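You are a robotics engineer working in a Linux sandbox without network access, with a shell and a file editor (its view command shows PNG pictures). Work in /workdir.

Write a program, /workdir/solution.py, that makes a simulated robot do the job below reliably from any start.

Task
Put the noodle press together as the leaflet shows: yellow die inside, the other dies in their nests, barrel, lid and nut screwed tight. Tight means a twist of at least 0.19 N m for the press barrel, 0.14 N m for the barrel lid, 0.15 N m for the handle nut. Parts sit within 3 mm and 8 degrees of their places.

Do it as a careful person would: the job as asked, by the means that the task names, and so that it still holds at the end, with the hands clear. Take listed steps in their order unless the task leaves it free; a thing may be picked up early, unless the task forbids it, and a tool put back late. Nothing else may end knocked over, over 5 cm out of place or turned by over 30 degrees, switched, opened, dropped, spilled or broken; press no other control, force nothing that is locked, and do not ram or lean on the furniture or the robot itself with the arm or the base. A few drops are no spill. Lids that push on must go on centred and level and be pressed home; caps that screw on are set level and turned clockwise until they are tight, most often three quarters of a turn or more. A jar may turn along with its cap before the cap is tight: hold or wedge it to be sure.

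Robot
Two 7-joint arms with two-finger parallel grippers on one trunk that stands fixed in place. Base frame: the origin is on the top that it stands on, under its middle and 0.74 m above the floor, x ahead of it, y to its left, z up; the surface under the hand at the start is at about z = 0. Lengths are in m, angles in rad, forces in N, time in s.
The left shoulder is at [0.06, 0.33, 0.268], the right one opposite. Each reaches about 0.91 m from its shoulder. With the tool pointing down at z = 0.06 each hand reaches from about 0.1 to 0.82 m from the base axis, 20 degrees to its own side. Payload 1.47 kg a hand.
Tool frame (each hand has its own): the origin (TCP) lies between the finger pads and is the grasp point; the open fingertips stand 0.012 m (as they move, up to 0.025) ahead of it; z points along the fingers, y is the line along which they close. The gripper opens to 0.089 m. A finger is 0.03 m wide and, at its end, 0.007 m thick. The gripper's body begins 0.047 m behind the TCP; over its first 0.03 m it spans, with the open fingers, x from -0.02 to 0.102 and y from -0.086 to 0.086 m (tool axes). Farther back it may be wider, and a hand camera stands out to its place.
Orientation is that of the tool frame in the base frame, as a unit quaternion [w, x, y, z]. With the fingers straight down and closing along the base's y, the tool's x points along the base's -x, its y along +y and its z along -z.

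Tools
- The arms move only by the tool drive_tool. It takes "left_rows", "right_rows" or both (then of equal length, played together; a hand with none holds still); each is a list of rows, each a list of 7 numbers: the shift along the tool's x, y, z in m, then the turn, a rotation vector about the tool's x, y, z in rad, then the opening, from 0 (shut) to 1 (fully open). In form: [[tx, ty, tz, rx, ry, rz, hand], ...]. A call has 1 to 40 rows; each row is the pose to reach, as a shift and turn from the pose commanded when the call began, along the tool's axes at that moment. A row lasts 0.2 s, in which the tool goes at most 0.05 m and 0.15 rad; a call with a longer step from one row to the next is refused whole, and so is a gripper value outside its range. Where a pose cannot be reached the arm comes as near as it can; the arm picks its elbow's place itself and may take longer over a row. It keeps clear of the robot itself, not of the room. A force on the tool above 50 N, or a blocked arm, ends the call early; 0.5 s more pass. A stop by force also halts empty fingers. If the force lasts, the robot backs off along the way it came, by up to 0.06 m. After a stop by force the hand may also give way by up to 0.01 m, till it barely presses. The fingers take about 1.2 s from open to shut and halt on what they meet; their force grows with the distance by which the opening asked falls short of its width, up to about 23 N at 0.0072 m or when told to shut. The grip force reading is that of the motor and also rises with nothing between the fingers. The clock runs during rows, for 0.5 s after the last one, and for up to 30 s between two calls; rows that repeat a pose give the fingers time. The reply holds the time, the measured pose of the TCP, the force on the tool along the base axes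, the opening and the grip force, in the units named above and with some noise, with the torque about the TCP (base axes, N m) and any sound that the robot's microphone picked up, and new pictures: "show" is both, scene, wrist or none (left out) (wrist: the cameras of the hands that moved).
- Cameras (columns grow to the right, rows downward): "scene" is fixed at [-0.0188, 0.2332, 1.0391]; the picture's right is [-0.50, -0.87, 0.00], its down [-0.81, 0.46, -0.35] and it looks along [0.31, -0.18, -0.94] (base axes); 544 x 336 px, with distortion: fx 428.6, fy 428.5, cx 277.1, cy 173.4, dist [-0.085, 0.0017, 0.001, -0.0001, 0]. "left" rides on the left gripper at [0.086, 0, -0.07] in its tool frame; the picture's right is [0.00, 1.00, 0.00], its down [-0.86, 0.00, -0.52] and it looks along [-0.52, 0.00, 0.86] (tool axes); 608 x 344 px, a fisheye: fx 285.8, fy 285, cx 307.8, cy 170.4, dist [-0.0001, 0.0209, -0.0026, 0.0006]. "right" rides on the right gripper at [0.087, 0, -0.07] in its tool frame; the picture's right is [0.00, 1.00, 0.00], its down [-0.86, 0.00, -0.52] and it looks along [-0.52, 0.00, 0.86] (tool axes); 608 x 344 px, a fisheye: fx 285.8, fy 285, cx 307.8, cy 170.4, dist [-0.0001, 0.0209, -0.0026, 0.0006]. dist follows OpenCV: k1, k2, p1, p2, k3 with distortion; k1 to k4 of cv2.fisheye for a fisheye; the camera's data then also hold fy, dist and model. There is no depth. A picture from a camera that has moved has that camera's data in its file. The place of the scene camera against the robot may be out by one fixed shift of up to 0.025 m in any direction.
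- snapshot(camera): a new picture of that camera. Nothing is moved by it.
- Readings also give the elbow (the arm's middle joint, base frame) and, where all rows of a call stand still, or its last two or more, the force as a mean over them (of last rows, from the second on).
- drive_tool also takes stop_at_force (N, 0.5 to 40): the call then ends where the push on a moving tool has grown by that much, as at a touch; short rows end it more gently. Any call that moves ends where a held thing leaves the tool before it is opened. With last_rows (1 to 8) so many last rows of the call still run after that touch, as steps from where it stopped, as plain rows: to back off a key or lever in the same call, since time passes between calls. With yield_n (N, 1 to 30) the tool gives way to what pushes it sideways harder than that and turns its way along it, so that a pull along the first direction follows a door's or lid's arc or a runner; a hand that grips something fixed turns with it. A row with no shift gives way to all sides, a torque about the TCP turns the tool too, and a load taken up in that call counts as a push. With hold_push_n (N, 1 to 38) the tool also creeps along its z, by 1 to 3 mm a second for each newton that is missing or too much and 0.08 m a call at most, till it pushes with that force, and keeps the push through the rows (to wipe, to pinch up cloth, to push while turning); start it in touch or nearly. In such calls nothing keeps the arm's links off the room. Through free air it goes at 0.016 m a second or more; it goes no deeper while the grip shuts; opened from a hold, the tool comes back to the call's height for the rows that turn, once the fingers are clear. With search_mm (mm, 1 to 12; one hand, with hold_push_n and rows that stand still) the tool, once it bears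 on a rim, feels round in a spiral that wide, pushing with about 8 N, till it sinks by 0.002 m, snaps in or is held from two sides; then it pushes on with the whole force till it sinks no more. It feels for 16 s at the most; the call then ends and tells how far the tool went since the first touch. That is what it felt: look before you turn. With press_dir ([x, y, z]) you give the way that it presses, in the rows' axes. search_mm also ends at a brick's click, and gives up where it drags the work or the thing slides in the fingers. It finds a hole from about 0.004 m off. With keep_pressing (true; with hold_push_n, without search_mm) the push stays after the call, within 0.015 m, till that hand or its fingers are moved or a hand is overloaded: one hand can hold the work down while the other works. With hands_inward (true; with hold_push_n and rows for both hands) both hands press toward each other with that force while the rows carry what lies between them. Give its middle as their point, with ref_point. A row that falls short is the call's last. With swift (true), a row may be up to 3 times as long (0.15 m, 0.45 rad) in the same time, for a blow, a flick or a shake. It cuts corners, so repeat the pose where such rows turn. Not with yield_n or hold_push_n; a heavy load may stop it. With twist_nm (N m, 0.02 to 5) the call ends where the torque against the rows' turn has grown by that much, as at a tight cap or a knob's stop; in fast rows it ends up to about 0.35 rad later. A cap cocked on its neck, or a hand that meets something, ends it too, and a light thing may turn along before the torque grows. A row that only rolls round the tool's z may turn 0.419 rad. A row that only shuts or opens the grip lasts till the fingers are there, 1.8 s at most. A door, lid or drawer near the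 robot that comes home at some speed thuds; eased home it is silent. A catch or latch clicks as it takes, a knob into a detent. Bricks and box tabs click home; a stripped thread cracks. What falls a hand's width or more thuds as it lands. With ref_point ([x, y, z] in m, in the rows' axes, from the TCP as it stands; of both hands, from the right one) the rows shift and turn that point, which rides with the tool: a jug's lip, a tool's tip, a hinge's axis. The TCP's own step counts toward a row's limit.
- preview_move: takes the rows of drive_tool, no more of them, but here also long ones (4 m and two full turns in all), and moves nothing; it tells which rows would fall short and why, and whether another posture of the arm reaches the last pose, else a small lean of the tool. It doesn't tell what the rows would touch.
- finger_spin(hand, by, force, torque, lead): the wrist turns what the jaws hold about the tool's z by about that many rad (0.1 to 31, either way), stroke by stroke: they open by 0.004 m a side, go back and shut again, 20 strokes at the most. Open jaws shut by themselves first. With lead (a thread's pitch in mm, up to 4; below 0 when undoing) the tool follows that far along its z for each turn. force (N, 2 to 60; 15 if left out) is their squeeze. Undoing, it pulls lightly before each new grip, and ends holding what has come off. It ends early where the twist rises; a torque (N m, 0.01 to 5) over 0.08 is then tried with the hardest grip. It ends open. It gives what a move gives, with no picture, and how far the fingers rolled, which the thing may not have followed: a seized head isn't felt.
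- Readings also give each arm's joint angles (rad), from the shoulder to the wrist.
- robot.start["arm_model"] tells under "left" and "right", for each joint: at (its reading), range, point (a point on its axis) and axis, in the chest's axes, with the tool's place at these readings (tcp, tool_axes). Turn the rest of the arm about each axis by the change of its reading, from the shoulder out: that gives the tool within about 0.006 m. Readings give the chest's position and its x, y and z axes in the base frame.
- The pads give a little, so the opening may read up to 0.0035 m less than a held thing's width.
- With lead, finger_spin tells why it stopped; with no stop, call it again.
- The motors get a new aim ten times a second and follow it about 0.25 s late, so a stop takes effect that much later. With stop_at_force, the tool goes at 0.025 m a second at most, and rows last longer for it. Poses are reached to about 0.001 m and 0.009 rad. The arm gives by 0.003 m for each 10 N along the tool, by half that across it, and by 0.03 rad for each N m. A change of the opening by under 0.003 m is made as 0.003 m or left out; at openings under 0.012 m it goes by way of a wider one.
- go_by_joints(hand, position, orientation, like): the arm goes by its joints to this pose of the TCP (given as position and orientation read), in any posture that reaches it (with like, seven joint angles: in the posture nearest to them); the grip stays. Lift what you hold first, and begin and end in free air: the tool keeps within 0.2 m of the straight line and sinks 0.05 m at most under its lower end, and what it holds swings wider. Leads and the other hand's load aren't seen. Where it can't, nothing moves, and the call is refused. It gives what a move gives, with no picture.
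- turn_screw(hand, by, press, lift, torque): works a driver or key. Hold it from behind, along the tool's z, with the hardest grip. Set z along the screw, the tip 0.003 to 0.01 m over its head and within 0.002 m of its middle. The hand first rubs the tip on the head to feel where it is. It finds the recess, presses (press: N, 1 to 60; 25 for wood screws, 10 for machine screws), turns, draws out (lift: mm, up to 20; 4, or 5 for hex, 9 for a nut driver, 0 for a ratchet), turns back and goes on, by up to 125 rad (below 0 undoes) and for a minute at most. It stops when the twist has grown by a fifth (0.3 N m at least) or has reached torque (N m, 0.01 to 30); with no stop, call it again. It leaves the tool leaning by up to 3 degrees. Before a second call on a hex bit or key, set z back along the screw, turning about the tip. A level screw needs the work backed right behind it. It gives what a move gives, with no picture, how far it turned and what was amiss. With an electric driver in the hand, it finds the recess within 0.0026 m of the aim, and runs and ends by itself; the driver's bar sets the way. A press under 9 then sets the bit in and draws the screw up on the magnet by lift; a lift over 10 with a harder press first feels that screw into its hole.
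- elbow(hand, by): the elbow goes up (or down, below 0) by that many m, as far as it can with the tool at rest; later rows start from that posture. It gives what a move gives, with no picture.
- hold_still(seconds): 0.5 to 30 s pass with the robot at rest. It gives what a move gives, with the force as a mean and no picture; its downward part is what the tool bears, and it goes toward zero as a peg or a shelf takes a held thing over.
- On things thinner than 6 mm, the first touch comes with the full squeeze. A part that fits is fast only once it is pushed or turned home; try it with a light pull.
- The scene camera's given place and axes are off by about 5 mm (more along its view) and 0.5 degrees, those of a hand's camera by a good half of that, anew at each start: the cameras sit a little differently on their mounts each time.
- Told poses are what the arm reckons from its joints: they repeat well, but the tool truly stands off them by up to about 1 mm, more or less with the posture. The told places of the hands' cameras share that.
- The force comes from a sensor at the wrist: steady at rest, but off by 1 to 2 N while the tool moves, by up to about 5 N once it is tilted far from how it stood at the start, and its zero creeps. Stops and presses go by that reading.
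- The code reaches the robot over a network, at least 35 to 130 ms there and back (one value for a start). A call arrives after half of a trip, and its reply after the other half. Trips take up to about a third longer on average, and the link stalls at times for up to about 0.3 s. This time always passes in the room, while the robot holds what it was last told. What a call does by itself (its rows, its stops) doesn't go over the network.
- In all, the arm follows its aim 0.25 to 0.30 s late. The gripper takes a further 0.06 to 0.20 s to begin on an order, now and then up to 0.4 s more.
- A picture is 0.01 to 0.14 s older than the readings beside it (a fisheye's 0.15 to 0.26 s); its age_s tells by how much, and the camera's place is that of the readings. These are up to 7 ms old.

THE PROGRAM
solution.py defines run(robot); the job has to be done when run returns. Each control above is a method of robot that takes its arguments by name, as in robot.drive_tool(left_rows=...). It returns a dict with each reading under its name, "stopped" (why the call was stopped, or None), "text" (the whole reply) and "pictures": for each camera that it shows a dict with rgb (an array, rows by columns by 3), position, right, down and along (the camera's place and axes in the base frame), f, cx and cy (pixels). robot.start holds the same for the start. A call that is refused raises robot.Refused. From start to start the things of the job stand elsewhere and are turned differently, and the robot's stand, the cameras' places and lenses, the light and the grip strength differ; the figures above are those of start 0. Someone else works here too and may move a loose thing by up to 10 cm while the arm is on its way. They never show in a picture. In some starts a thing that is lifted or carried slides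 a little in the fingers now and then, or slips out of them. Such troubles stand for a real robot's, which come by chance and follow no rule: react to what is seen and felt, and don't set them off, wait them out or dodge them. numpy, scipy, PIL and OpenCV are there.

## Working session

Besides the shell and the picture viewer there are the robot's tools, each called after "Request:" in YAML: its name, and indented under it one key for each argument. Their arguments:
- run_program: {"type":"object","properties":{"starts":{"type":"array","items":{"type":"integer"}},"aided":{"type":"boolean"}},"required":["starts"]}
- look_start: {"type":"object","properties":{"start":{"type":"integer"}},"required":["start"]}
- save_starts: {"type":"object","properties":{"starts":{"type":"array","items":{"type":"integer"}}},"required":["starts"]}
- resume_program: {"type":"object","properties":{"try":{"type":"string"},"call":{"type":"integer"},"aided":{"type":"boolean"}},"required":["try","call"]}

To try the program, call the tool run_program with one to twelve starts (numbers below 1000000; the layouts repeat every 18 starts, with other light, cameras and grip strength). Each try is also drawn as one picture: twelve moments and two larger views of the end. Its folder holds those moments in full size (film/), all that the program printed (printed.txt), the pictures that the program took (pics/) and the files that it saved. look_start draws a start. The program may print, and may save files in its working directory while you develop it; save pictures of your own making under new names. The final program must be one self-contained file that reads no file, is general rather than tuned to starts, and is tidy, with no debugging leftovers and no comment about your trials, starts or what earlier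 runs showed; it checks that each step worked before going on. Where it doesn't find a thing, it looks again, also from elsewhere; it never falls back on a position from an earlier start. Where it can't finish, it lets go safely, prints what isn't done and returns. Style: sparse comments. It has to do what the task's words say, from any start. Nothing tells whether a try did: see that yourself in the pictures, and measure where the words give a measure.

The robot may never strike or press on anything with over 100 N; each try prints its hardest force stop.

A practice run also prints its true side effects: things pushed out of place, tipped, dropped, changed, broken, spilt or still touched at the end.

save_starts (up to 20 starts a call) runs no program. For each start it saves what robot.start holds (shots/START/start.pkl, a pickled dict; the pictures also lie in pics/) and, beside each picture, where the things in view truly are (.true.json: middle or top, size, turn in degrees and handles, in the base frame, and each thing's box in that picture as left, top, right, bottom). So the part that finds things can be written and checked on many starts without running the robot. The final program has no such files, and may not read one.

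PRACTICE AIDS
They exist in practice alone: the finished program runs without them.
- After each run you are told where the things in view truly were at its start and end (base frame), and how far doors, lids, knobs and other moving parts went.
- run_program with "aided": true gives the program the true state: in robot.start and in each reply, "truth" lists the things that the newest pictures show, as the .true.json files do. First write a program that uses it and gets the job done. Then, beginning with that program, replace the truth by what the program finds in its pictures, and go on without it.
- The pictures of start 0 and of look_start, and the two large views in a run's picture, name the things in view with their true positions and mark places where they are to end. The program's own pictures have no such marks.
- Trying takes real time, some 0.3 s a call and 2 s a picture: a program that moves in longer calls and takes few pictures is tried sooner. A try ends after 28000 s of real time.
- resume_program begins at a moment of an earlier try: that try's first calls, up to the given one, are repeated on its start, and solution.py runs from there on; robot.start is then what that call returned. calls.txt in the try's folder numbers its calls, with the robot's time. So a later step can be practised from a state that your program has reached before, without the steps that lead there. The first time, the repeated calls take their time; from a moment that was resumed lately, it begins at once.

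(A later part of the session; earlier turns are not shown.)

```bash
cd /workdir && cat src/a_geom.py src/b_arm.py
```

```text
"""Put the noodle press together with two arms, guided by the hand cameras and by touch."""
import itertools

import cv2
import numpy as np
from scipy.optimize import linear_sum_assignment
from scipy.sparse.csgraph import dijkstra
from scipy.spatial import Delaunay
from scipy.spatial.transform import Rotation

PI = np.pi
HANDS = ("left", "right")


class Trouble(Exception):
    """A step did not work."""


# ---------------------------------------------------------------- poses (4 x 4 matrices)

def pose(x=0.0, y=0.0, z=0.0, yaw=0.0, pitch=0.0, roll=0.0):
    T = np.eye(4)
    T[:3, :3] = Rotation.from_euler("ZYX", [yaw, pitch, roll]).as_matrix()
    T[:3, 3] = x, y, z
    return T


def from_vector(v):
    T = np.eye(4)
    T[:3, :3] = Rotation.from_rotvec(v[3:]).as_matrix()
    T[:3, 3] = v[:3]
    return T


def to_vector(T):
    return np.r_[T[:3, 3], Rotation.from_matrix(T[:3, :3]).as_rotvec()]


def inverse(T):
    return np.linalg.inv(T)


def carry(T, points):
    return points @ np.swapaxes(T[..., :3, :3], -1, -2) + T[..., None, :3, 3]


def shifted(T, shift):
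    T = T.copy()
    T[..., :3, 3] += shift
    return T


def raised(T, height):
    return shifted(T, (0, 0, height))


def downward(point, heading, lean=0.0):
    """Tool pointing down with its camera looking along `heading`; lean tips the fingers back."""
    return pose(*point, heading) @ np.diag([-1.0, 1, -1, 1]) @ pose(pitch=lean)


def yaw_of(T):
    return np.arctan2(T[1, 0], T[0, 0])


def tilt_of(T):
    return np.arccos(np.clip(T[2, 2], -1, 1))


def wrap(angle, period=2 * PI):
    return (angle + period / 2) % period - period / 2


def aligned(T, like, period):
    """T turned about its own z by whole periods (with 0, freely), as near as it gets to `like`."""
    turn = yaw_of(inverse(T) @ like)
    return T @ pose(yaw=turn - wrap(turn, period) if period else turn)


def norm(v):
    return np.sqrt((np.asarray(v) ** 2).sum(-1))


def turns(count):
    return np.arange(count) * 2 * PI / count


# ---------------------------------------------------------------- shapes

class Solid:
    """A box, or with a radius a cylinder or tube about its z."""

    def __init__(self, frame, half, radius=0.0, bore=0.0):
        self.frame, self.half, self.radius, self.bore = frame, np.array(half), radius, bore

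    def moved(self, T):
        return Solid(T @ self.frame, self.half, self.radius, self.bore)

    def balls(self, spacing=0.014):
        """Spheres (x, y, z, r) that fill the solid."""
        half = self.half + (self.radius, self.radius, 0)
        r = half.min()
        counts = np.ceil(2 * (half - r) / max(spacing, r) - 1e-6).astype(int) + 1
        grid = np.array(list(itertools.product(*map(np.linspace, r - half, half - r, counts))))
        if self.radius:
            grid[:, :2] *= np.minimum(1, (self.radius - r) / (norm(grid[:, :2]) + 1e-9))[:, None]
        return np.c_[carry(self.frame, grid), np.full(len(grid), r)]


def box(x, y, z):
    """From (low, high) along each axis, in mm; a lone number stands for plus and minus."""
    low, high = np.array([(-a, a) if np.isscalar(a) else a for a in (x, y, z)]).T / 1000
    return Solid(pose(*(low + high) / 2), (high - low) / 2)


def disc(radius, low, high, bore=0.0, x=0.0, y=0.0):
    """In mm."""
    return Solid(pose(x / 1000, y / 1000, (low + high) / 2000), (0, 0, (high - low) / 2000), radius / 1000, bore / 1000)


def placed(shape, T):
    return [solid.moved(T) for solid in shape]


def balls_of(shape):
    return np.vstack([solid.balls() for solid in shape])


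def distance(solids, points):
    """From each point to the nearest solid; below zero inside one."""
    flat = points.reshape(-1, 3)
    nearest = np.full(len(flat), np.inf)
    for solid in solids:
        out = np.abs((flat - solid.frame[:3, 3]) @ solid.frame[:3, :3]) - solid.half
        side = np.hypot(out[:, 0], out[:, 1]) - solid.radius if solid.radius else out[:, :2].max(1)
        gap = np.hypot(np.maximum(side, 0), np.maximum(out[:, 2], 0)) + np.minimum(np.maximum(side, out[:, 2]), 0)
        nearest = np.minimum(nearest, gap)
    return nearest.reshape(points.shape[:-1])


# Each thing has its origin in the middle of its foot, and z up as it stands in the press.
DIES = ("green die", "orange die", "blue die", "yellow die")
RING_Y, NEST_Y, NEST_PITCH = 37.0, -48.0, 65.5
BOARD = pose(0, -0.095, 0, roll=np.radians(62))
SHAPES = {
    "stand": [box(101.8, 84.8, (0, 10)), disc(41, 69.3, 70, 25.6, y=RING_Y)]
    + [box(x, (RING_Y - 11.2, RING_Y + 11.2), (69.3, 70)) for x in ((-72.4, -39), (39, 72.4))]
    + [disc(7.5, 10, 69.3, x=x, y=RING_Y) for x in (-62, 62)]
    + [disc(2.5, 70, 78.7, x=x, y=RING_Y + y) for x in (-36, 36) for y in (-11, 11)],
    **{name: [disc(25.5, 0.8, 8.2)] for name in DIES},
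    "holder": [disc(29.45, 6.5, 29.7, 26.55), disc(25, 0, 8, 19.5)] + [box(x, 6, (6.5, 13)) for x in ((-40, -29), (29, 40))],
    "rest": [box(35.5, 35.5, (0, 2))] + [box(x, 35, (2, 14)) for x in ((-14, -8.2), (8.2, 14))],
    "gasket": [disc(25.7, 0.5, 4.5, 22.8)],
    "barrel": [disc(25.5, 0, 10.5, 22.5), disc(27.4, 10.5, 43.3, 22.5), disc(25.5, 43.3, 80, 22.5)],
    "plunger": [disc(22.2, 0.5, 9.7), disc(6, 9.7, 104.3), box(4, 4, (104.3, 121)), disc(3, 121, 131.5)],
    "lid": [disc(29.1, 0.4, 17.7, 6.3)],
    "buffer ring": [disc(13.95, 1, 11, 6.5)],
    "handle": [box(59.8, 12, (0, 16)), box(4.5, 4.5, (16, 16.01))],
    "nut": [disc(12.6, 0.7, 16.3)],
    "leaflet": placed([box(210, (0, 297), (-1, 0))], BOARD),
}
BEHIND_LEAFLET = [box(3000, (97, 3000), (-800, 2000)), box(210, (-90, 97), (0, 8)), box(210, (-45, 97), (0, 90)),
                  box(210, (0, 97), (0, 175))]


# ---------------------------------------------------------------- the robot's body

MAX_WIDTH = 0.0888


def reach_of_tips(width):
    """How far the fingertips stand ahead of the TCP; they swing on 55 mm links."""
    return np.sqrt(0.055 ** 2 - (width / 2 - 0.0089) ** 2) - 0.03


def finger_shape(width):
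    w, t = 500 * width, 1000 * reach_of_tips(width)
    one = [box(15, (w, w + 7), (t - 11, t)), box(15, (w, w + 12.5), (t - 42, t - 11)),
           box(12, (w - 2, w + 24), (t - 62, t - 42))]
    return one + placed(one, pose(yaw=PI))


def hand_balls(width):
    """Spheres (x, y, z, r) in the tool frame, with the room that they are to keep."""
    fingers = balls_of(finger_shape(width)) + (0, 0, 0, 0.001)
    knuckle = 0.044 + 0.4 * width, -0.042 - 0.3 * width
    body = [(0, side * knuckle[0], knuckle[1], 0.014) for side in (-1, 1)]
    body += [(0, y, z, r) for y in (-0.03, 0, 0.03) for z, r in ((-0.068, 0.03), (-0.1, 0.036), (-0.135, 0.04))]
    body += [(0, 0, -0.175, 0.046), (-0.04, 0, -0.102, 0.032), (0.06, 0, -0.108, 0.014), (0.093, 0, -0.083, 0.027)]
    return np.vstack([fingers, body])


MAST = np.array([(0, 0, 0.02, 0.055)] + [(x, 0, 0.092, 0.035) for x in (-0.09, -0.045, 0, 0.045)]
                + [(0.02 - z / 4, 0, z, 0.032) for z in np.arange(0.13, 1.0, 0.04)])


def rodrigues(axis, angle):
    K = np.cross(np.eye(3), axis)
    return np.eye(3) + np.sin(angle)[:, None, None] * K + (1 - np.cos(angle))[:, None, None] * (K @ K)


class Arm:
    """Kinematics of one arm; postures come in batches, a row each."""

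    def __init__(self, model, chest):
        self.zero = np.array(model["at"])
        self.low, self.high = np.array(model["range"]).T
        self.points = np.array(model["point"]) + chest
        self.axes = np.array(model["axis"]) / norm(model["axis"])[:, None]
        self.tool = pose(*np.array(model["tcp"]) + chest)
        self.tool[:3, :3] = Rotation.from_matrix(np.array(model["tool_axes"]).T).as_matrix()
        self.base, self.roll_sense = self.points[0, :2], np.sign(self.axes[6] @ self.tool[:3, 2])
        self.random = np.random.default_rng(0)
        self.column = np.array([(*self.base, z, 0.05) for z in np.arange(0.04, 0.25, 0.03)] + [(*self.base, -0.015, 0.07)])

    def forward(self, q):
        """Tool poses, and a point on and the direction of each joint's axis."""
        R, t = np.tile(np.eye(3), (len(q), 1, 1)), np.zeros((len(q), 3))
        points, axes = [], []
        for point, axis, angle in zip(self.points, self.axes, (q - self.zero).T):
            points.append(R @ point + t)
            axes.append(R @ axis)
            R = R @ rodrigues(axis, angle)
            t = points[-1] - R @ point
        T = np.tile(np.eye(4), (len(q), 1, 1))
        T[:, :3, :3], T[:, :3, 3] = R, t
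        return T @ self.tool, np.stack(points, 1), np.stack(axes, 1)

    def follow(self, goals, q, steps=4):
        """Postures for the goal poses by the least joint motion, and whether they get there."""
        for step in range(steps + 1):
            T, points, axes = self.forward(q)
            shift = goals[:, :3, 3] - T[:, :3, 3]
            turn = Rotation.from_matrix(goals[:, :3, :3] @ T[:, :3, :3].transpose(0, 2, 1)).as_rotvec()
            if step == steps:
                return q, (norm(shift) < 3e-4) & (norm(turn) < 2e-3)
            J = np.concatenate([np.cross(axes, T[:, None, :3, 3] - points), 0.3 * axes], 2)
            error = np.c_[shift, 0.3 * turn][..., None]
            change = (J @ np.linalg.solve(J.transpose(0, 2, 1) @ J + 1e-4 * np.eye(6), error))[..., 0]
            q = q + change / np.maximum(1, np.abs(change).max(1, keepdims=True) / 0.5)

    def postures(self, goals, tries=1):
        """`tries` postures for each goal, the plainest first, and whether they reach it."""
        goals = np.repeat(goals, tries, 0)
        number = np.arange(len(goals)) % tries
        wrist = goals[:, :2, 3] - 0.2 * goals[:, :2, 2] - self.base
        span = np.clip(norm(wrist), 0.2, 0.65)
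        azimuth = np.arctan2(wrist[:, 1], wrist[:, 0]) * self.axes[0, 2]
        swing, zero = 0.6 * ((number + 1) // 2) * (-1) ** number, 0 * span
        q = np.c_[azimuth + swing, 2.5 * span - 0.9, -swing, 3.3 - 3 * span, zero, zero + 0.8, zero]
        q[number > 4] = self.random.uniform(self.low, self.high, q[number > 4].shape)
        x_axis = (goals[:, None, :3, 0] @ self.forward(q)[0][:, :3, :3])[:, 0]
        q[:, 6] += np.arctan2(x_axis[:, 1], x_axis[:, 0]) * self.roll_sense
        for _ in range(8):
            q[:, 1::2] = np.clip(q[:, 1::2], self.low[1::2] + 0.2, self.high[1::2] - 0.2)
            q, there = self.follow(goals, q)
        q[:, ::2] = wrap(q[:, ::2])
        return q, there

    def folded(self, bearings, radius, height, roll):
        """Postures with the tool pointing down at this distance from the base, and the last joint at `roll`."""
        q = self.postures(np.array([pose(*self.base, height, a) @ downward((radius, 0, 0), 0) for a in bearings]))[0]
        q[:, 6] = roll
        return q

    def waypoints(self, ends, count):
        """Postures to pass between two ends: straight over them, or about `count` at random and some folded ones."""
        ways = self.random.uniform((-0.7, -0.7, 1), (0.7, 0.7, 1), (count // 15, 3)) if count else np.array([(0, 0, 1)])
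        q, found = np.repeat(ends, len(ways), 0), []
        tools = self.forward(q)[0]
        for height in np.arange(0.05, 0.36, 0.08 if count else 0.05):
            q, there = self.follow(shifted(tools, height * np.tile(ways, (2, 1))), q, 8)
            found.append(q[there])
        if count:
            points = self.random.uniform((0.1, -0.35, 0.2), (0.5, 0.35, 0.5), (count, 3)) + (0, self.base[1], 0)
            q, there = self.postures(np.array([downward(p, 0) for p in points]), 3)
            q[:, 6] = self.random.uniform(-2.9, 2.9, len(q))
            found += [q[there]] + [self.folded(turns(10) + self.random.random(), 0.15, 0.46, roll) for roll in (-2.4, 2.4)]
        q = np.vstack(found)
        return q[self.slack(q) > 0.06]

    def slack(self, q):
        return np.minimum(q - self.low, self.high - q).min(-1)

    def balls(self, q, load):
        """Spheres of the upper arm, of the forearm, and of the wrist with `load` (tool frame)."""
        T, P, A = self.forward(q)
        shoulder, top, elbow, wrist, flange = P[:, 1], P[:, 2], P[:, 3], P[:, 4], P[:, 6]
        root = wrist - A[:, 4] * ((wrist - elbow) * A[:, 4]).sum(1, keepdims=True)
        head = flange - A[:, 6] * ((flange - wrist) * A[:, 6]).sum(1, keepdims=True)

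        def chain(a, b, count, radius):
            return np.stack([np.c_[a + (b - a) * k, np.full(len(q), radius)] for k in np.linspace(0, 1, count)], 1)

        def across(centre, axis, half, radius):
            return chain(centre - half * axis, centre + half * axis, 3, radius)

        upper = [across(shoulder + k * (top - shoulder), A[:, 1], 0.065, 0.052) for k in (0, 0.2, 0.4)]
        upper += [chain(shoulder + 0.6 * (top - shoulder), top, 3, 0.056)]
        fore = [across(elbow, A[:, 3], 0.05, 0.052), across(root, A[:, 3], 0.04, 0.052), chain(root, wrist, 8, 0.054)]
        hand = [across(wrist, A[:, 5], 0.035, 0.05), chain(head, head + 0.03 * T[:, :3, 2], 2, 0.048),
                np.dstack([carry(T, load[:, :3]), np.tile(load[:, 3], (len(q), 1))])]
        return [np.concatenate(part, 1) for part in (upper, fore, hand)]


def ball_gap(a, b):
    """The least gap between two sets of spheres, for each posture."""
    square = (a[..., :3] ** 2).sum(-1)[..., None] + (b[..., :3] ** 2).sum(-1)[..., None, :]
    span = np.sqrt(np.maximum(square - 2 * a[..., :3] @ np.swapaxes(b[..., :3], -1, -2), 0))
    return (span - a[..., 3, None] - b[..., None, :, 3]).min((-1, -2))
```

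```bash
cd /workdir && cat src/f_job.py
```

```text
# ---------------------------------------------------------------- the parts

class Part:
    """Given in mm: its width between the pads and the height of the fingertips over its foot, then the height of its foot
    where it meets the press, where lowering it ends, and where it belongs. A thread has a lead and a twist (N m) to reach."""

    def __init__(self, name, width, tips, entry, stop, home, place=(0, RING_Y), period=0.0, lead=0, twist=0.0,
                 headings=turns(16), aside=0.0, spare=20.0, squeeze=8.0, play=2.0):
        self.name, self.shape, self.period, self.lead, self.twist, self.headings = name, SHAPES[name], period, lead, twist, headings
        self.width, self.tips, self.entry, self.stop, self.home, self.aside, self.play = np.array([width, tips, entry, stop, home, aside, play]) / 1000
        self.open, self.shut = (width + spare) / 1000, (width - squeeze) / 1000
        self.place = np.array(place) / 1000
        balls = balls_of(self.shape)
        self.length = max(solid.frame[2, 3] + solid.half[2] for solid in self.shape)
        self.radius = (norm(balls[:, :2]) + balls[:, 3]).max()

    def middle(self, T):
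        return T[:3, 3] + self.length / 2 * T[:3, 2]

    def depth(self, T):
        """How far its lowest point lies under its middle."""
        return abs(T[2, 2]) * self.length / 2 + np.sin(tilt_of(T)) * self.radius

    def grips(self, T, leans):
        """Poses in the hand that it may get when it is taken from T."""
        if abs(T[2, 2]) < 0.7:
            heading = np.arctan2(T[1, 2], T[0, 2])
            tools = [downward(self.middle(T), heading + turn, lean) @ pose(z=-0.008) for turn in (0, PI) for lean in leans]
        else:
            foot = pose(*self.middle(T) - (0, 0, self.length / 2), yaw_of(T))
            tools = [foot @ downward((0, 0, self.tips), heading, lean) @ pose(0.013 * np.sign(lean), aside, -reach_of_tips(self.width))
                     for heading in self.headings for aside in {self.aside, -self.aside} for lean in leans]
        return inverse(np.array(tools)) @ T


PARTS = [
    *(Part(name, 50.8, 3, 16, 12.5, 10, (k * NEST_PITCH, NEST_Y)) for k, name in zip((-1, 0, 1), DIES)),
    Part("holder", 58.8, 17, 73, 64, 64, period=PI),
    Part("yellow die", 50.8, 5, 94, 89, 72),
    Part("gasket", 8.4, 0, 94, 94, 81, headings=(PI / 2, -PI / 2), aside=21.1, spare=7.6, squeeze=8.4),
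    Part("barrel", 50.8, 48, 94, 94, 86, lead=3, twist=0.33, spare=24),
    Part("plunger", 12, 95, 166, 81, 81, spare=28),
    Part("lid", 58, 7, 213, 164, 153, lead=3, twist=0.3),
    Part("buffer ring", 28, 3, 213, 186, 171, squeeze=6, play=17),
    Part("handle", 24, 3, 213, 187, 187, period=PI, headings=(0, PI)),
    Part("nut", 25.6, 4, 213, 209, 203, lead=1, twist=0.22),
]
HANDLE, NUT = PARTS[-2:]
LEANS = np.radians([0, 22, -22, 40, -37, 52, -50])
STROKE = 5 * PI / 8
NO_PLAN = np.inf, None, None, None


class Moved(Trouble):
    """A thing is not where it was."""


def best_of(spots):
    """The best spot for each hand and goal, in order."""
    best = {}
    for spot in sorted(spots, key=lambda s: s.cost):
        best.setdefault((spot.hand, spot.index), spot)
    return list(best.values())


def way_back(tools):
    return np.array([0, 0, 0.15]) - 0.1 * tools[..., :3, 2] * (1, 1, 0)


# ---------------------------------------------------------------- taking things from the table

class Fetcher(Scene):
    """Picks parts up, by way of a better place on the table if need be."""

    def picks(self, part, T, leans):
        """Spots from which to take the part at T, each with the grip that it gives."""
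        grips = part.grips(T, leans)
        tools = T @ inverse(grips)
        ignore = [part.name] + ["rest"] * (part.name == "gasket")
        costs = np.arccos(np.clip(-tools[:, 2, 2], 0, 1)) * (tilt_of(T) < 0.7)
        spots = best_of(s for hand in HANDS for s in self.spots(hand, tools, way_back(tools), load_of(part.open), ignore, costs))
        return [(spot, grips[spot.index]) for spot in spots]

    def rests(self, part, hand, grip, point, attitude):
        """Spots that set the part down at a point of the table, turned like `attitude` but for its heading."""
        T = shifted(attitude, (0, 0, part.depth(attitude) + 0.006) - part.middle(attitude))
        tools = np.array([pose(*point, 0, yaw) @ T @ inverse(grip) for yaw in turns(16)])
        return self.spots(hand, tools, way_back(tools), load_of(part.open), [part.name])

    def sight(self, hand, part):
        """Look at a part that lies under the hand."""
        before, view = self.things[part.name], self.look(hand)
        if self.find([part.name], [view], (part.middle(before)[:2], (0.14, 0.14))):
            raise Trouble(f"the {part.name} is gone")
        now = fit(part.shape, self.things[part.name], [view], ON_TABLE, self.solids([part.name]))[0]
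        self.things[part.name] = now = aligned(now, before, PI if part.period or part.aside else 0)
        change = to_vector(inverse(before) @ now)
        if norm(change[:3]) > 0.008 or norm(change[3:]) > 0.15:
            raise Moved(f"the {part.name} has moved")
        return now

    def pick(self, part, spot, grip):
        hand = spot.hand
        self.withdraw(hand)
        self.jaws(hand, part.open)
        self.go(spot)
        T = self.sight(hand, part)
        goal = T @ inverse(grip)
        above = part.middle(T)[2] + part.depth(T) + 0.05 - goal[2, 3]
        self.line(hand, shifted(goal, spot.back * above / spot.back[2]), touch=10)
        goal = self.sight(hand, part) @ inverse(grip)
        if part.tips:
            self.line(hand, goal, 0.005, touch=8)
        else:
            self.line(hand, raised(goal, -0.003), 0.003, touch=2.5)
        if self.tool(hand)[2, 3] > goal[2, 3] + 0.002:
            raise Trouble(f"the fingers met something on the way to the {part.name}")
        if not -0.004 < self.jaws(hand, part.shut) - part.width < 0.005:
            raise Trouble(f"the fingers did not close on the {part.name}")
        grip = inverse(self.tool(hand)) @ self.things.pop(part.name)
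        self.held[hand] = part.name, shifted(grip, (0, (inverse(goal) @ self.tool(hand))[1, 3], 0))
        self.withdraw(hand)

    def release(self, hand, part, T):
        self.held[hand], self.things[part.name] = None, T
        self.jaws(hand, min(part.open, part.width + 0.008))

    def put_down(self, part, spot):
        hand, grip = spot.hand, self.held[spot.hand][1]
        self.go(spot)
        self.line(hand, raised(spot.goal, 0.02), touch=10)
        self.line(hand, raised(spot.goal, -0.012), 0.003, touch=4)
        T = self.tool(hand) @ grip
        self.release(hand, part, raised(T, part.depth(T) - part.middle(T)[2]))
        self.jaws(hand, part.open)
        self.withdraw(hand)

    def detour(self, part, onward):
        """The cheapest way to move the part to a better place, and to stand it up: its cost, with that of going `onward`
        from there, the spot and grip to take it, and the spot to set it down."""
        T = self.things[part.name]
        upright = tilt_of(T) < 0.7
        picks = self.picks(part, T, LEANS)
        picks = [pick for hand in HANDS for pick in [p for p in picks if p[0].hand == hand][:4 if upright else 14]]
        points = self.free_places(part.name, T[:3, 3], part.radius if upright else max(part.radius, part.length / 2))
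        best = NO_PLAN
        for number, point in enumerate(points[:12] if picks else []):
            if best[0] < 1.5 + number:
                break
            later = onward(pose(*point))
            for (attitude, extra), (spot, grip) in itertools.product([(np.eye(4), 1)] + [(T, 5)] * (not upright), picks):
                cost = later + extra + spot.cost
                for rest in self.rests(part, spot.hand, grip, point, attitude)[:1] if cost < best[0] else []:
                    best = min(best, (cost + rest.cost, spot, grip, rest), key=lambda plan: plan[0])
        return best


# ---------------------------------------------------------------- building the press

class Job(Fetcher):

    def __init__(self, robot):
        super().__init__(robot)
        self.press, self.handle_turn = ["stand"], 0.0

    def target(self, part, height):
        return self.things["stand"] @ pose(*part.place, height, self.handle_turn * (part is HANDLE))

    def seats(self, part, hand, grip, others=None):
        """Spots that lower the part into its place."""
        T = self.target(part, part.stop + 0.006)
        tools = [T @ pose(yaw=yaw) @ inverse(grip) for yaw in turns(2 if part.period else 16)]
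        return self.spots(hand, tools, (0, 0, max(part.entry + 0.035, 0.15) - part.stop), load_of(part.open), [part.name],
                          others=others, sweep=STROKE * bool(part.lead or part is HANDLE))

    def plan(self, part, T):
        """The cheapest pick after which the same hand can lower the part into its place."""
        tried, best = set(), NO_PLAN
        for spot, grip in self.picks(part, T, [0]) if tilt_of(T) < 0.7 else []:
            key = spot.hand, spot.index * bool(part.period or part.aside)
            if key not in tried and spot.cost < best[0] - 0.7:
                tried.add(key)
                for seat in self.seats(part, spot.hand, grip)[:1]:
                    best = min(best, (spot.cost + seat.cost, spot, grip, None), key=lambda plan: plan[0])
        return best

    def fetch(self, part):
        """Get the part into a hand that can bring it to its place."""
        for _ in range(8):
            plan = self.plan(part, self.things[part.name])
            if plan[0] > 3:
                plan = min(plan, self.detour(part, lambda T: self.plan(part, T)[0]), key=lambda plan: plan[0])
            _, spot, grip, rest = plan
            if not spot:
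                break
            try:
                self.pick(part, spot, grip)
            except Moved as news:
                print(news)
                continue
            if not rest:
                return spot.hand
            self.put_down(part, rest)
        raise Trouble(f"no hand gets at the {part.name}")

    def sight_press(self, view, part, blockers):
        """Correct the place of the press from a view of where this part goes."""
        T = self.target(part, part.entry)
        shape = placed([s for name in self.press if name != part.name for s in placed(SHAPES[name], self.things[name])], inverse(T))
        seen, support = fit(shape, T, [view], (0.003, 0.003, 0, 0, 0, 0.01), blockers, (8, 5, 3, 2, 1.5))
        for name in self.press:
            self.things[name] = seen @ inverse(T) @ self.things[name]

    def sight_grip(self, hand, part, view):
        """Correct the pose of the part in the hand."""
        tool = self.tool(hand)
        T, support = fit(part.shape, tool @ self.held[hand][1], [view], (0.002, 0.0003, 0.002, 0.005, 0.02, 0.01),
                         reaches=(8, 5, 3, 2, 1.5), axes=tool[:3, :3])
        self.held[hand] = part.name, inverse(tool) @ T
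        return T

    def insert(self, hand, part):
        spots = self.seats(part, hand, self.held[hand][1])
        if not spots:
            raise Trouble(f"the {hand} hand cannot bring the {part.name} to its place")
        self.go(spots[0])
        self.line(hand, raised(spots[0].goal, part.entry + 0.03 - part.stop), touch=10)
        view = self.look(hand)
        T = self.sight_grip(hand, part, view)
        self.sight_press(view, part, placed(part.shape, T))
        target = aligned(self.target(part, part.stop), T, part.period)
        level = pose(*T[:3, 3], yaw_of(T))
        goal = target @ inverse(level) @ self.tool(hand)
        self.line(hand, raised(goal, part.entry - part.stop + 0.008), touch=8)
        for _ in range(5):
            self.line(hand, raised(goal, -0.004), 0.003, touch=4)
            high = self.tool(hand)[2, 3] - goal[2, 3]
            if high < part.play:
                break
            if part is HANDLE and high < 0.02:
                self.find_square(hand)
            else:
                self.drive(hand, np.zeros((2, 6)), hold_push_n=6, search_mm=4)
            goal[:2, 3] = self.tool(hand)[:2, 3]
        else:
            raise Trouble(f"the {part.name} does not go in")
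        self.line(hand, raised(self.aim[hand], 0.001))
        self.release(hand, part, self.target(part, part.stop if part.lead else part.home))
        self.withdraw(hand)

    def find_square(self, hand):
        """Turn the handle, pressing lightly, till it has passed a square's quarter turn; then turn it back with the plunger."""
        before = self.aim[hand]
        self.drive(hand, np.outer(np.arange(1, 41), (0, 0, 0, 0, 0, 0.042)), hold_push_n=3)
        self.line(hand, shifted(before, self.tool(hand)[:3, 3] - before[:3, 3]))

    def check(self, hand, part, height):
        """See whether the part sits in its place with its foot at this height."""
        view = self.look(hand)
        self.sight_press(view, part, placed(part.shape, self.target(part, height)))
        target = self.target(part, height)
        T, support = fit(part.shape, target, [view], (0.002, 0.002, 0.002, 0.05, 0.05, 0.05), self.solids([part.name]), (8, 5, 3, 2, 1.5))
        self.things[part.name] = target
        return T

    def place(self, part):
        if part is HANDLE:
            self.choose_handle_turn()
        hand = self.fetch(part)
        self.insert(hand, part)
        self.check(hand, part, part.stop if part.lead else part.home)
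        self.press.append(part.name)

    def turners(self, part, hands=HANDS, others=None):
        grip = part.grips(np.eye(4), [0])[0]
        return best_of(spot for hand in hands for spot in self.seats(part, hand, grip, others))

    def holds(self, headings):
        """The best pair of spots: one hand takes an end of the handle, level and along a heading, and the other the nut."""
        axis = self.target(HANDLE, HANDLE.home + 0.008)[:3, 3]
        tools = np.array([downward(axis, heading, -PI / 2) @ pose(z=-0.063) for heading in headings])
        costs = 0.3 * (np.abs(wrap(headings - yaw_of(self.things["stand"]), PI)) > 0.01)
        load, pairs = load_of(0.05), []
        for hold in best_of(s for hand in HANDS for s in self.spots(hand, tools, -0.06 * tools[:, :3, 2], load, ["handle", "nut"], costs)):
            if len(pairs) < 4:
                others = self.body(hold.hand, hold.way, load)
                pairs += [(hold, turner) for turner in self.turners(NUT, [other(hold.hand)], others)[:1]]
        if not pairs:
            raise Trouble("no hand can hold the handle")
        return min(pairs, key=lambda pair: pair[0].cost + pair[1].cost)

    def choose_handle_turn(self):
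        turn = turns(24)
        self.handle_turn = turn[self.holds(yaw_of(self.things["stand"]) + turn)[0].index] % PI

    def stroke(self, hand, angle, **options):
        """Turn what is between the jaws clockwise, and roll back with them open."""
        before = self.aim[hand]
        stopped = self.call("finger_spin", hand=hand, by=angle, force=20, **options)
        self.aim[hand], self.opening[hand] = self.tool(hand), self.width(hand)
        self.line(hand, raised(before, self.aim[hand][2, 3] - before[2, 3]))
        return stopped

    def tighten(self, part):
        hold = None
        if part is NUT:
            hold, spot = self.holds(yaw_of(self.things["handle"]) + turns(2))
        else:
            spot = self.turners(part)[0]
        hand = spot.hand
        if hold:
            self.park(hold.hand)
        self.jaws(hand, part.open)
        self.go(spot)
        T = self.check(hand, part, part.stop)
        goal = shifted(spot.goal, np.r_[T[:2, 3] - spot.goal[:2, 3], -0.006])
        if self.line(hand, goal, 0.005, touch=6):
            raise Trouble(f"the fingers met something on the way to the {part.name}")
        if hold:
            self.jaws(hold.hand, 0.05)
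            self.go(hold)
            self.line(hold.hand, hold.goal, 0.005, touch=6)
            self.jaws(hold.hand, HANDLE.shut)
        for _ in range(26):
            if self.stroke(hand, STROKE, torque=part.twist, lead=part.lead):
                break
        self.stroke(hand, 1.0, torque=part.twist, lead=part.lead)
        self.things[part.name] = self.target(part, part.home)
        if hold:
            self.jaws(hold.hand, 0.05)
            self.withdraw(hold.hand)
            self.park(hold.hand)
            if self.handle_turn > 0.1:
                for _ in range(2):
                    self.stroke(hand, self.handle_turn / 2)
                self.handle_turn = 0.0
                self.things["handle"] = self.target(HANDLE, HANDLE.home)
        self.withdraw(hand)
        self.check(hand, part, part.home)

    def work(self):
        self.survey([part.name for part in PARTS])
        for part in PARTS:
            self.place(part)
            if part.lead:
                self.tighten(part)
        for hand in HANDS:
            self.park(hand)


def run(robot):
    try:
        Job(robot).work()
    except Trouble as trouble:
        print("not done:", trouble)
```

```bash
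cd /workdir && cat src/c_vision.py src/c_wfind.py
```

```text
# ---------------------------------------------------------------- seeing

WOOD = np.float32([1.21, 1, 0.71])
TO_TONE = np.float32([[1 / 3, 1, 0], [1 / 3, -1, 1], [1 / 3, 0, -1]])


def sample(image, uv):
    flat = np.asarray(uv, np.float32).reshape(-1, 2)
    grid = np.resize(flat, (len(flat) // 1024 + 1, 1024, 2))
    values = cv2.remap(image, grid, None, cv2.INTER_LINEAR, borderMode=cv2.BORDER_CONSTANT)
    return values.reshape(grid.size // 2, -1)[:len(flat)].reshape(uv.shape[:-1] + image.shape[2:])


def edge_field(image, floor):
    """Direction of the colour edges as a doubled angle, of length near 1 where they stand above `floor`."""
    gx, gy = (cv2.Sobel(image, cv2.CV_32F, k, 1 - k, scale=1 / 8) for k in (1, 0))
    xx, yy, xy = (cv2.GaussianBlur((a * b).sum(2), (0, 0), 0.8) for a, b in ((gx, gx), (gy, gy), (gx, gy)))
    return np.dstack([xx - yy, 2 * xy]) / (xx + yy + np.float32(floor) ** 2)[..., None]


def balanced(image, mask):
    """The picture, divided by the colour that the table has in it."""
    pixels = image[mask > 0][::7] + 1
    tint = WOOD * np.median(pixels)
    for _ in range(2):
        like = norm((np.log(pixels / tint) @ TO_TONE)[:, 1:]) < 0.13
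        if like.sum() > 500:
            tint = np.median(pixels[like], 0)
    return image / tint


class View:
    """A picture of a hand's fisheye camera. `mount` corrects the camera's told pose; its views share it."""

    def __init__(self, picture, mount, tool, width, robot_balls):
        self.mount, self.told = mount, pose(*picture["position"])
        self.told[:3, :3] = np.array([picture["right"], picture["down"], picture["along"]]).T
        self.focal, self.centre = np.array([picture["f"], picture["fy"]]), np.array([picture["cx"], picture["cy"]])
        self.bend = np.r_[picture["dist"][::-1], 1]
        image = cv2.GaussianBlur(np.asarray(picture["rgb"], np.float32), (0, 0), 0.6)
        self.open = self.unhidden(image.shape[:2], tool, width, robot_balls)
        self.image = balanced(image, self.open)
        grain = norm(np.diff(self.image, axis=0))[self.open[1:] > 0]
        self.floor = max(2.2 * np.median(grain), 0.02)

    @property
    def frame(self):
        return self.told @ self.mount

    @property
    def eye(self):
        return self.frame[:3, 3]

    def project(self, points):
        local = (points - self.eye) @ self.frame[:3, :3]
        side = np.hypot(local[..., 0], local[..., 1]) + 1e-12
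        angle = np.minimum(np.arctan2(side, local[..., 2]), 1.7)
        return local[..., :2] * (angle * np.polyval(self.bend, angle ** 2) / side)[..., None] * self.focal + self.centre

    def unhidden(self, size, tool, width, robot_balls):
        """1 where neither the lens's rim nor the robot is in the way."""
        mask = np.zeros(size, np.uint8)
        cv2.circle(mask, self.centre.astype(int), int(1.06 * self.focal[0]), 1, -1)
        mask[:3] = mask[-3:] = mask[:, :3] = mask[:, -3:] = 0
        margin = 0.001 if self.mount[:3, 3].any() else 0.004
        link = box(12, (500 * width - 4, 500 * width + 55), (-62, 1000 * reach_of_tips(width) - 55))
        for solid in placed(finger_shape(width) + [link, link.moved(pose(yaw=PI))], tool):
            corners = np.array(list(itertools.product((-1, 0, 1), repeat=3))) * (solid.half + margin)
            cv2.fillConvexPoly(mask, cv2.convexHull(self.project(carry(solid.frame, corners)).astype(np.int32)), 0)
        for ball in robot_balls:
            ray = ball[:3] - self.eye
            if ray @ self.frame[:3, 2] > 0.3 * norm(ray) > 0.4 * ball[3]:
                a = np.cross(ray, (0.01, 0.02, 1))
                a, b = a / norm(a), np.cross(ray, a) / norm(ray) / norm(a)
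                rim = ball[:3] + ball[3] * (np.outer(np.cos(turns(16)), a) + np.outer(np.sin(turns(16)), b))
                cv2.fillPoly(mask, [self.project(rim).astype(np.int32)], 0)
        return mask.astype(np.float32)

    def sees(self, points):
        return sample(self.open, self.project(points)) > 0.9


def hidden(solids, points, eye, skin=3e-4):
    """Whether a solid lies between each point and the eye."""
    covered = np.zeros(len(points), bool)
    for solid in solids:
        start = (points - solid.frame[:3, 3]) @ solid.frame[:3, :3]
        ray = (eye - points) @ solid.frame[:3, :3] + 1e-12

        def circle(radius):
            square = (ray[:, :2] ** 2).sum(1)
            middle = -(start[:, :2] * ray[:, :2]).sum(1) / square
            half = np.sqrt(np.maximum(middle ** 2 - ((start[:, :2] ** 2).sum(1) - radius ** 2) / square, 0))
            return middle - half, middle + half

        bounds = np.sort([(sign * (solid.half - skin) - start) / ray for sign in (-1, 1)], 0)
        if solid.radius:
            bounds[:, :, 0] = bounds[:, :, 1] = circle(solid.radius - skin)
        enter, leave = np.maximum(bounds[0].max(1), 0), np.minimum(bounds[1].min(1), 1)
        if solid.bore:
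            inner = circle(solid.bore + skin)
            leave = np.where((inner[0] <= enter) & (leave <= inner[1]), -1, leave)
        covered |= enter < leave
    return covered


def outline(solids, eye, angle):
    """Points and directions along the edges and silhouettes that the eye can see, about `angle` apart."""
    points, directions = [], []
    for solid in solids:
        half, lines, arcs = solid.half, [], []
        spacing = angle * norm(solid.frame[:3, 3] - eye)
        if solid.radius:
            local = carry(inverse(solid.frame), eye[None])[0]
            graze = np.arccos(min(solid.radius / (norm(local[:2]) + 1e-9), 1))
            for side in np.arctan2(local[1], local[0]) + np.array([-graze, graze] if graze else []):
                lines.append((solid.radius * np.array([np.cos(side), np.sin(side), 0]), 2))
            for radius, z in itertools.product({solid.radius, solid.bore} - {0}, (-half[2], half[2])):
                a = turns(int(2 * PI * radius / spacing) + 4)
                arcs.append((np.c_[radius * np.cos(a), radius * np.sin(a), z + 0 * a], np.c_[-np.sin(a), np.cos(a), 0 * a]))
        else:
            lines = [(np.roll((0, a, b), k) * half, k) for k in range(3) for a in (-1, 1) for b in (-1, 1)]
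        for middle, k in lines:
            count = round(2 * half[k] / spacing)
            along = ((np.arange(count) + 0.5) / max(count, 1) * 2 - 1) * half[k]
            arcs.append((middle + np.outer(along, np.eye(3)[k]), np.tile(np.eye(3)[k], (count, 1))))
        points += [carry(solid.frame, p) for p, _ in arcs]
        directions += [d @ solid.frame[:3, :3].T for _, d in arcs]
    points, directions = np.vstack(points), np.vstack(directions)
    seen = ~hidden(solids, points, eye)
    return points[seen], directions[seen]


def trace(view, solids, blockers, pixels=3.0):
    """The visible outline: its points, and their places and normals in the picture."""
    points, directions = outline(solids, view.eye, pixels / view.focal[0])
    seen = view.sees(points) & ~hidden(blockers, points, view.eye)
    points, directions = points[seen], directions[seen]
    uv = view.project(points)
    tangent = view.project(points + 1e-4 * directions) - uv
    return points, uv, tangent[:, ::-1] * (1, -1) / (norm(tangent)[:, None] + 1e-12)


def nearest_edges(view, uv, normals, reach):
    """Along each normal, the offset in pixels of the most telling colour edge, and its weight."""
    offsets = np.arange(-2 * reach - 3, 2 * reach + 4) / 2
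    along = normals[:, ::-1] * (1, -1)
    profile = sum(sample(view.image, (uv + k * along)[:, None] + offsets[:, None] * normals[:, None]) for k in (-1, 0, 1)) / 3
    slope, offsets = norm(profile[:, 2:] - profile[:, :-2]), offsets[2:-2]
    before, here, after = slope[:, :-2], slope[:, 1:-1], slope[:, 2:]
    strength = here ** 2 / (here ** 2 + (2 * view.floor) ** 2) * ((here >= before) & (here > after))
    merit = strength * here ** 0.25 * np.exp(-0.5 * (offsets / reach) ** 2 * 2)
    best = np.arange(len(uv)), merit.argmax(1)
    fine = 0.25 * (after - before)[best] / np.maximum((2 * here - before - after)[best], 1e-9)
    return offsets[best[1]] + np.clip(fine, -0.25, 0.25), strength[best]


def fit(shape, T, views, leeway, blockers=(), reaches=(5, 3, 2, 1.5), axes=np.eye(3), mount=None):
    """Move a shape onto the edges in the views; gives its pose and the share of its outline that shows as edges.
    `leeway` is the likely error of its shift and turn along `axes`. Given the views' `mount`, that is corrected too."""
    spread = np.r_[leeway, (0,) * 6 if mount is None else (0.003,) * 3 + (0.006,) * 3] + 1e-9
    total, support = np.zeros(12), 0.0
    for reach in reaches:
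        rows, offsets, weights = [], [], []
        for view in views:
            points, uv, normals = trace(view, placed(shape, T), blockers)
            pull = np.stack([((view.project(points + 1e-5 * axis) - uv) * normals).sum(1) for axis in np.eye(3)], 1) / 1e-5
            R = view.frame[:3, :3]
            rows.append(np.c_[pull @ axes, np.cross(points - T[:3, 3], pull) @ axes, -pull @ R, np.cross(view.eye - points, pull) @ R])
            offset, weight = nearest_edges(view, uv, normals, reach)
            offsets.append(offset)
            weights.append(weight)
        J, offset, weight = np.vstack(rows), np.concatenate(offsets), np.concatenate(weights)
        if len(J) < 10:
            return T, 0.0
        step = np.zeros(12)
        for scale in np.linspace(0.7, 0.3, 5) * reach:
            trust = weight / (1 + ((offset - J @ step) / scale) ** 2) ** 2 / 4
            step = np.linalg.solve((J.T * trust) @ J + np.diag(spread ** -2.0), J.T @ (trust * offset) - total / spread ** 2)
        support = np.mean(weight * np.exp(-0.5 * (offset - J @ step) ** 2 / 0.8 ** 2))
        total += step
        T = shifted(from_vector(np.r_[0, 0, 0, axes @ step[3:6]]) @ shifted(T, -T[:3, 3]), T[:3, 3] + axes @ step[:3])
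        if mount is not None:
            mount[:] = mount @ from_vector(step[6:])
    return T, support


def best_fit(shape, guesses, views, leeway, blockers=(), axes=np.eye(3)):
    T = max((fit(shape, T, views, leeway, blockers, (4, 2), axes) for T in guesses), key=lambda result: result[1])[0]
    return fit(shape, T, views, leeway, blockers, (2, 1.5), axes)


# ---------------------------------------------------------------- finding things on the table

CELL = 0.0025
ON_TABLE = (0.004, 0.004, 0, 0, 0, 0.1)


class Look:
    """How a thing that lies at `rest` shows from above. Its section at `height` repeats after a turn of `period`;
    `variants` are poses that only its whole outline tells apart. A tone is the log of brightness, red / green and
    green / blue against the table's, each with its spread; `usual` is the score of a plain sighting."""

    def __init__(self, name, usual, height, tone, period=0.0, variants=(np.eye(4),), rest=np.eye(4), section=None):
        self.name, self.usual, self.height, self.variants, self.rest = name, usual, height, variants, rest
        self.tone, self.spread = np.float32(tone).T
        self.shape = placed(SHAPES[name], rest)
        inside, outside = section or (self.shape, [])
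        reach = norm(balls_of(inside + outside)[:, :2]).max() + 0.012 if period else 0.03
        self.yaws = -np.arange(0, period, 0.002 / reach + 0.025) if period else [0.0]
        count = 3 * int(reach / CELL) + 16
        steps = np.arange(-count, count + 1) * CELL / 3
        points = np.dstack(np.meshgrid(steps, steps, height - 0.004)).reshape(-1, 3)
        mask, around = (np.float32(hidden(solids, points, np.array([0, 0, 50.0]))).reshape(len(steps), -1)
                        for solids in (inside, outside))
        if not outside:
            around = cv2.dilate(mask, cv2.getStructuringElement(cv2.MORPH_ELLIPSE, (25, 25))) - mask
        self.masks = np.dstack([mask, around])

    def templates(self, yaw):
        size = len(self.masks)
        turned = cv2.warpAffine(self.masks, cv2.getRotationMatrix2D((size // 2,) * 2, -np.degrees(yaw), 1), (size, size))
        inside, around = cv2.resize(turned, (size // 3,) * 2, interpolation=cv2.INTER_AREA).transpose(2, 0, 1)
        edges = edge_field(np.dstack([inside] * 3), 0.5)
        return inside / inside.sum() - around / around.sum(), edges / norm(edges).sum()


GREY, DARK = [(-0.15, 0.08), (-0.24, 0.1)], [(-0.95, 0.45), (-0.14, 0.1), (-0.22, 0.15)]
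RED = [(-0.55, 0.6), (0.46, 0.18), (-0.03, 0.15)]
LEAFLET_FOOT = [box(210, (-95, -65), (0, 1))], [box(210, (-110, -95), (0, 1))] + [box(x, (-100, -65), (0, 1)) for x in ((-300, -215), (215, 300))]
LOOKS = [
    Look("leaflet", 0.4, 0, [(0.3, 0.5), (-0.12, 0.1), (-0.2, 0.1)], PI, section=LEAFLET_FOOT),
    Look("stand", 0.4, 0.01, [(-0.6, 0.6), (0.62, 0.25), (-0.18, 0.15)], PI, [pose(), pose(yaw=PI)]),
    Look("green die", 0.4, 0.01, [(-0.3, 0.6), (-0.64, 0.25), (0.2, 0.25)]),
    Look("orange die", 0.4, 0.01, [(-0.2, 0.6), (0.39, 0.13), (0.33, 0.25)]),
    Look("blue die", 0.4, 0.01, [(-0.2, 0.6), (-0.55, 0.2), (-0.68, 0.2)]),
    Look("yellow die", 0.4, 0.01, [(-0.1, 0.6), (0.05, 0.12), (0.8, 0.35)]),
    Look("gasket", 0.25, 0.018, RED, rest=pose(z=0.014)),
    Look("plunger", 0.45, 0.01, [(0.25, 0.4), *GREY]),
    Look("buffer ring", 0.45, 0.01, DARK),
    Look("nut", 0.55, 0.018, DARK),
    Look("lid", 0.45, 0.018, [(0.1, 0.7), *GREY]),
    Look("holder", 0.28, 0.03, [(0, 0.7), (-0.11, 0.08), (-0.18, 0.1)], variants=[pose(yaw=a) for a in turns(24)[:12]]),
    Look("barrel", 0.33, 0.03, [(0.1, 0.7), *GREY], PI, rest=pose(-0.04, 0, 0.0274, pitch=PI / 2),
         variants=[pose(x, yaw=a + b) for x in (-0.004, 0, 0.004) for a in (0, PI) for b in (-0.15, 0, 0.15)]),
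    Look("handle", 0.42, 0.018, [(-0.3, 0.4), (0.14, 0.07), (0.14, 0.1)], PI),
]


def sharpness(view, points):
    """How much of the picture a level patch at each point takes."""
    ray = view.eye - points
    return view.sees(points) * np.maximum(ray[..., 2], 0) / norm(ray) ** 3


def best_views(views, point, count=4):
    around = point + 0.02 * np.array([(1, 0, 0), (0, 1, 0), (-1, 0, 0), (0, -1, 0), (0, 0, 0)])
    merits = np.array([sharpness(view, around).mean() for view in views])
    return [views[k] for k in np.argsort(-merits)[:count] if merits[k] > 0.2 * merits.max()]


def printed(T, views):
    """Near 1 where the views agree on print in the plane of a leaflet at T."""
    face = carry(T @ BOARD, np.dstack(np.meshgrid(np.arange(-0.2, 0.2, 0.004), np.arange(0.01, 0.29, 0.004), 0.0)))
    marks = []
    for view in views:
        grey = sample(view.image, view.project(face)).mean(2)
        mark = cv2.GaussianBlur(grey, (0, 0), 1.5) - cv2.GaussianBlur(grey, (0, 0), 5)
        marks.append(mark * cv2.erode(np.uint8(view.sees(face)), np.ones((9, 9))))
    return np.clip(np.mean(np.sum(marks, 0) ** 2 - np.sum(np.square(marks), 0)) / 0.03, 0, 1)


class Plan:
    """The views, laid onto level planes round a centre."""

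    def __init__(self, views, centre, half):
        self.views, self.layers = views, {}
        self.grid = np.dstack(np.meshgrid(*(np.arange(c - h, c + h, CELL) for c, h in zip(centre, half)), 0.0))

    def layer(self, height):
        if height not in self.layers:
            points, weights, tones, edges = self.grid + (0, 0, height), [], [], 0
            for view in self.views:
                merit = cv2.erode(np.float32(sharpness(view, points)), np.ones((3, 3)))
                image = sample(view.image, view.project(points))
                weights.append(merit)
                tones.append(np.log((image + 0.1) / 1.1) @ TO_TONE)
                edges += merit[..., None] * edge_field(image, view.floor * np.sqrt(merit + 1) * CELL * view.focal[0])
            total = sum(weights) + 0.1
            self.layers[height] = [w / total for w in weights], tones, edges / total[..., None]
        return self.layers[height]

    def proposals(self, look, taken, count):
        """The likeliest poses off the solids `taken`, and how well the colour stands out at each."""
        weights, tones, edges = self.layer(look.height)
        likeness = sum(w * np.exp((tone - look.tone) ** 2 @ (-0.5 / look.spread ** 2)) for w, tone in zip(weights, tones))
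        best = np.full((3,) + likeness.shape, -1.0, np.float32)
        for yaw in look.yaws:
            patch, rim = look.templates(yaw)
            colour, *lines = (cv2.filter2D(image, -1, template, borderType=cv2.BORDER_CONSTANT) for image, template
                              in ((likeness, patch), (edges[..., 0], rim[..., 0]), (edges[..., 1], rim[..., 1])))
            merit = colour + sum(lines)
            better = merit > best[0]
            best[0][better], best[1][better], best[2][better] = merit[better], colour[better], yaw
        peaks = (best[0] == cv2.dilate(best[0], np.ones((13, 13)))) & (best[1] > 0.04)
        found = np.c_[best[:, peaks].T, self.grid[peaks]]
        found = found[distance(taken, found[:, 3:] + (0, 0, 0.005)) > 0.008]
        return [(pose(x, y, 0, yaw), colour) for _, colour, yaw, x, y, _ in found[np.argsort(-found[:, 0])[:count]]]

    def find(self, names, taken):
        """The poses of those of the named things that show well enough; no two share a place."""
        places, best = [], {}
        for look in (look for look in LOOKS if look.name in names):
            for T, colour in self.proposals(look, taken, 4):
                views = best_views(self.views, T[:3, 3] + (0, 0, look.height))
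                if not views:
                    continue
                T, support = best_fit(look.shape, [T @ variant for variant in look.variants], views, ON_TABLE, taken)
                if look.name == "leaflet":
                    support *= printed(T, self.views)
                places.append(T[:3, 3])
                key = names.index(look.name), np.argmax(norm(places - T[:3, 3]) < 0.035)
                sighting = support * np.sqrt(colour) / look.usual, T @ look.rest
                best[key] = max(sighting, best.get(key, sighting), key=lambda s: s[0])
        scores = np.zeros((len(names), len(places)))
        for key, (score, _) in best.items():
            scores[key] = score * (score > 0.55)
        return {names[i]: best[i, j][1] for i, j in zip(*linear_sum_assignment(-scores)) if scores[i, j]}
```

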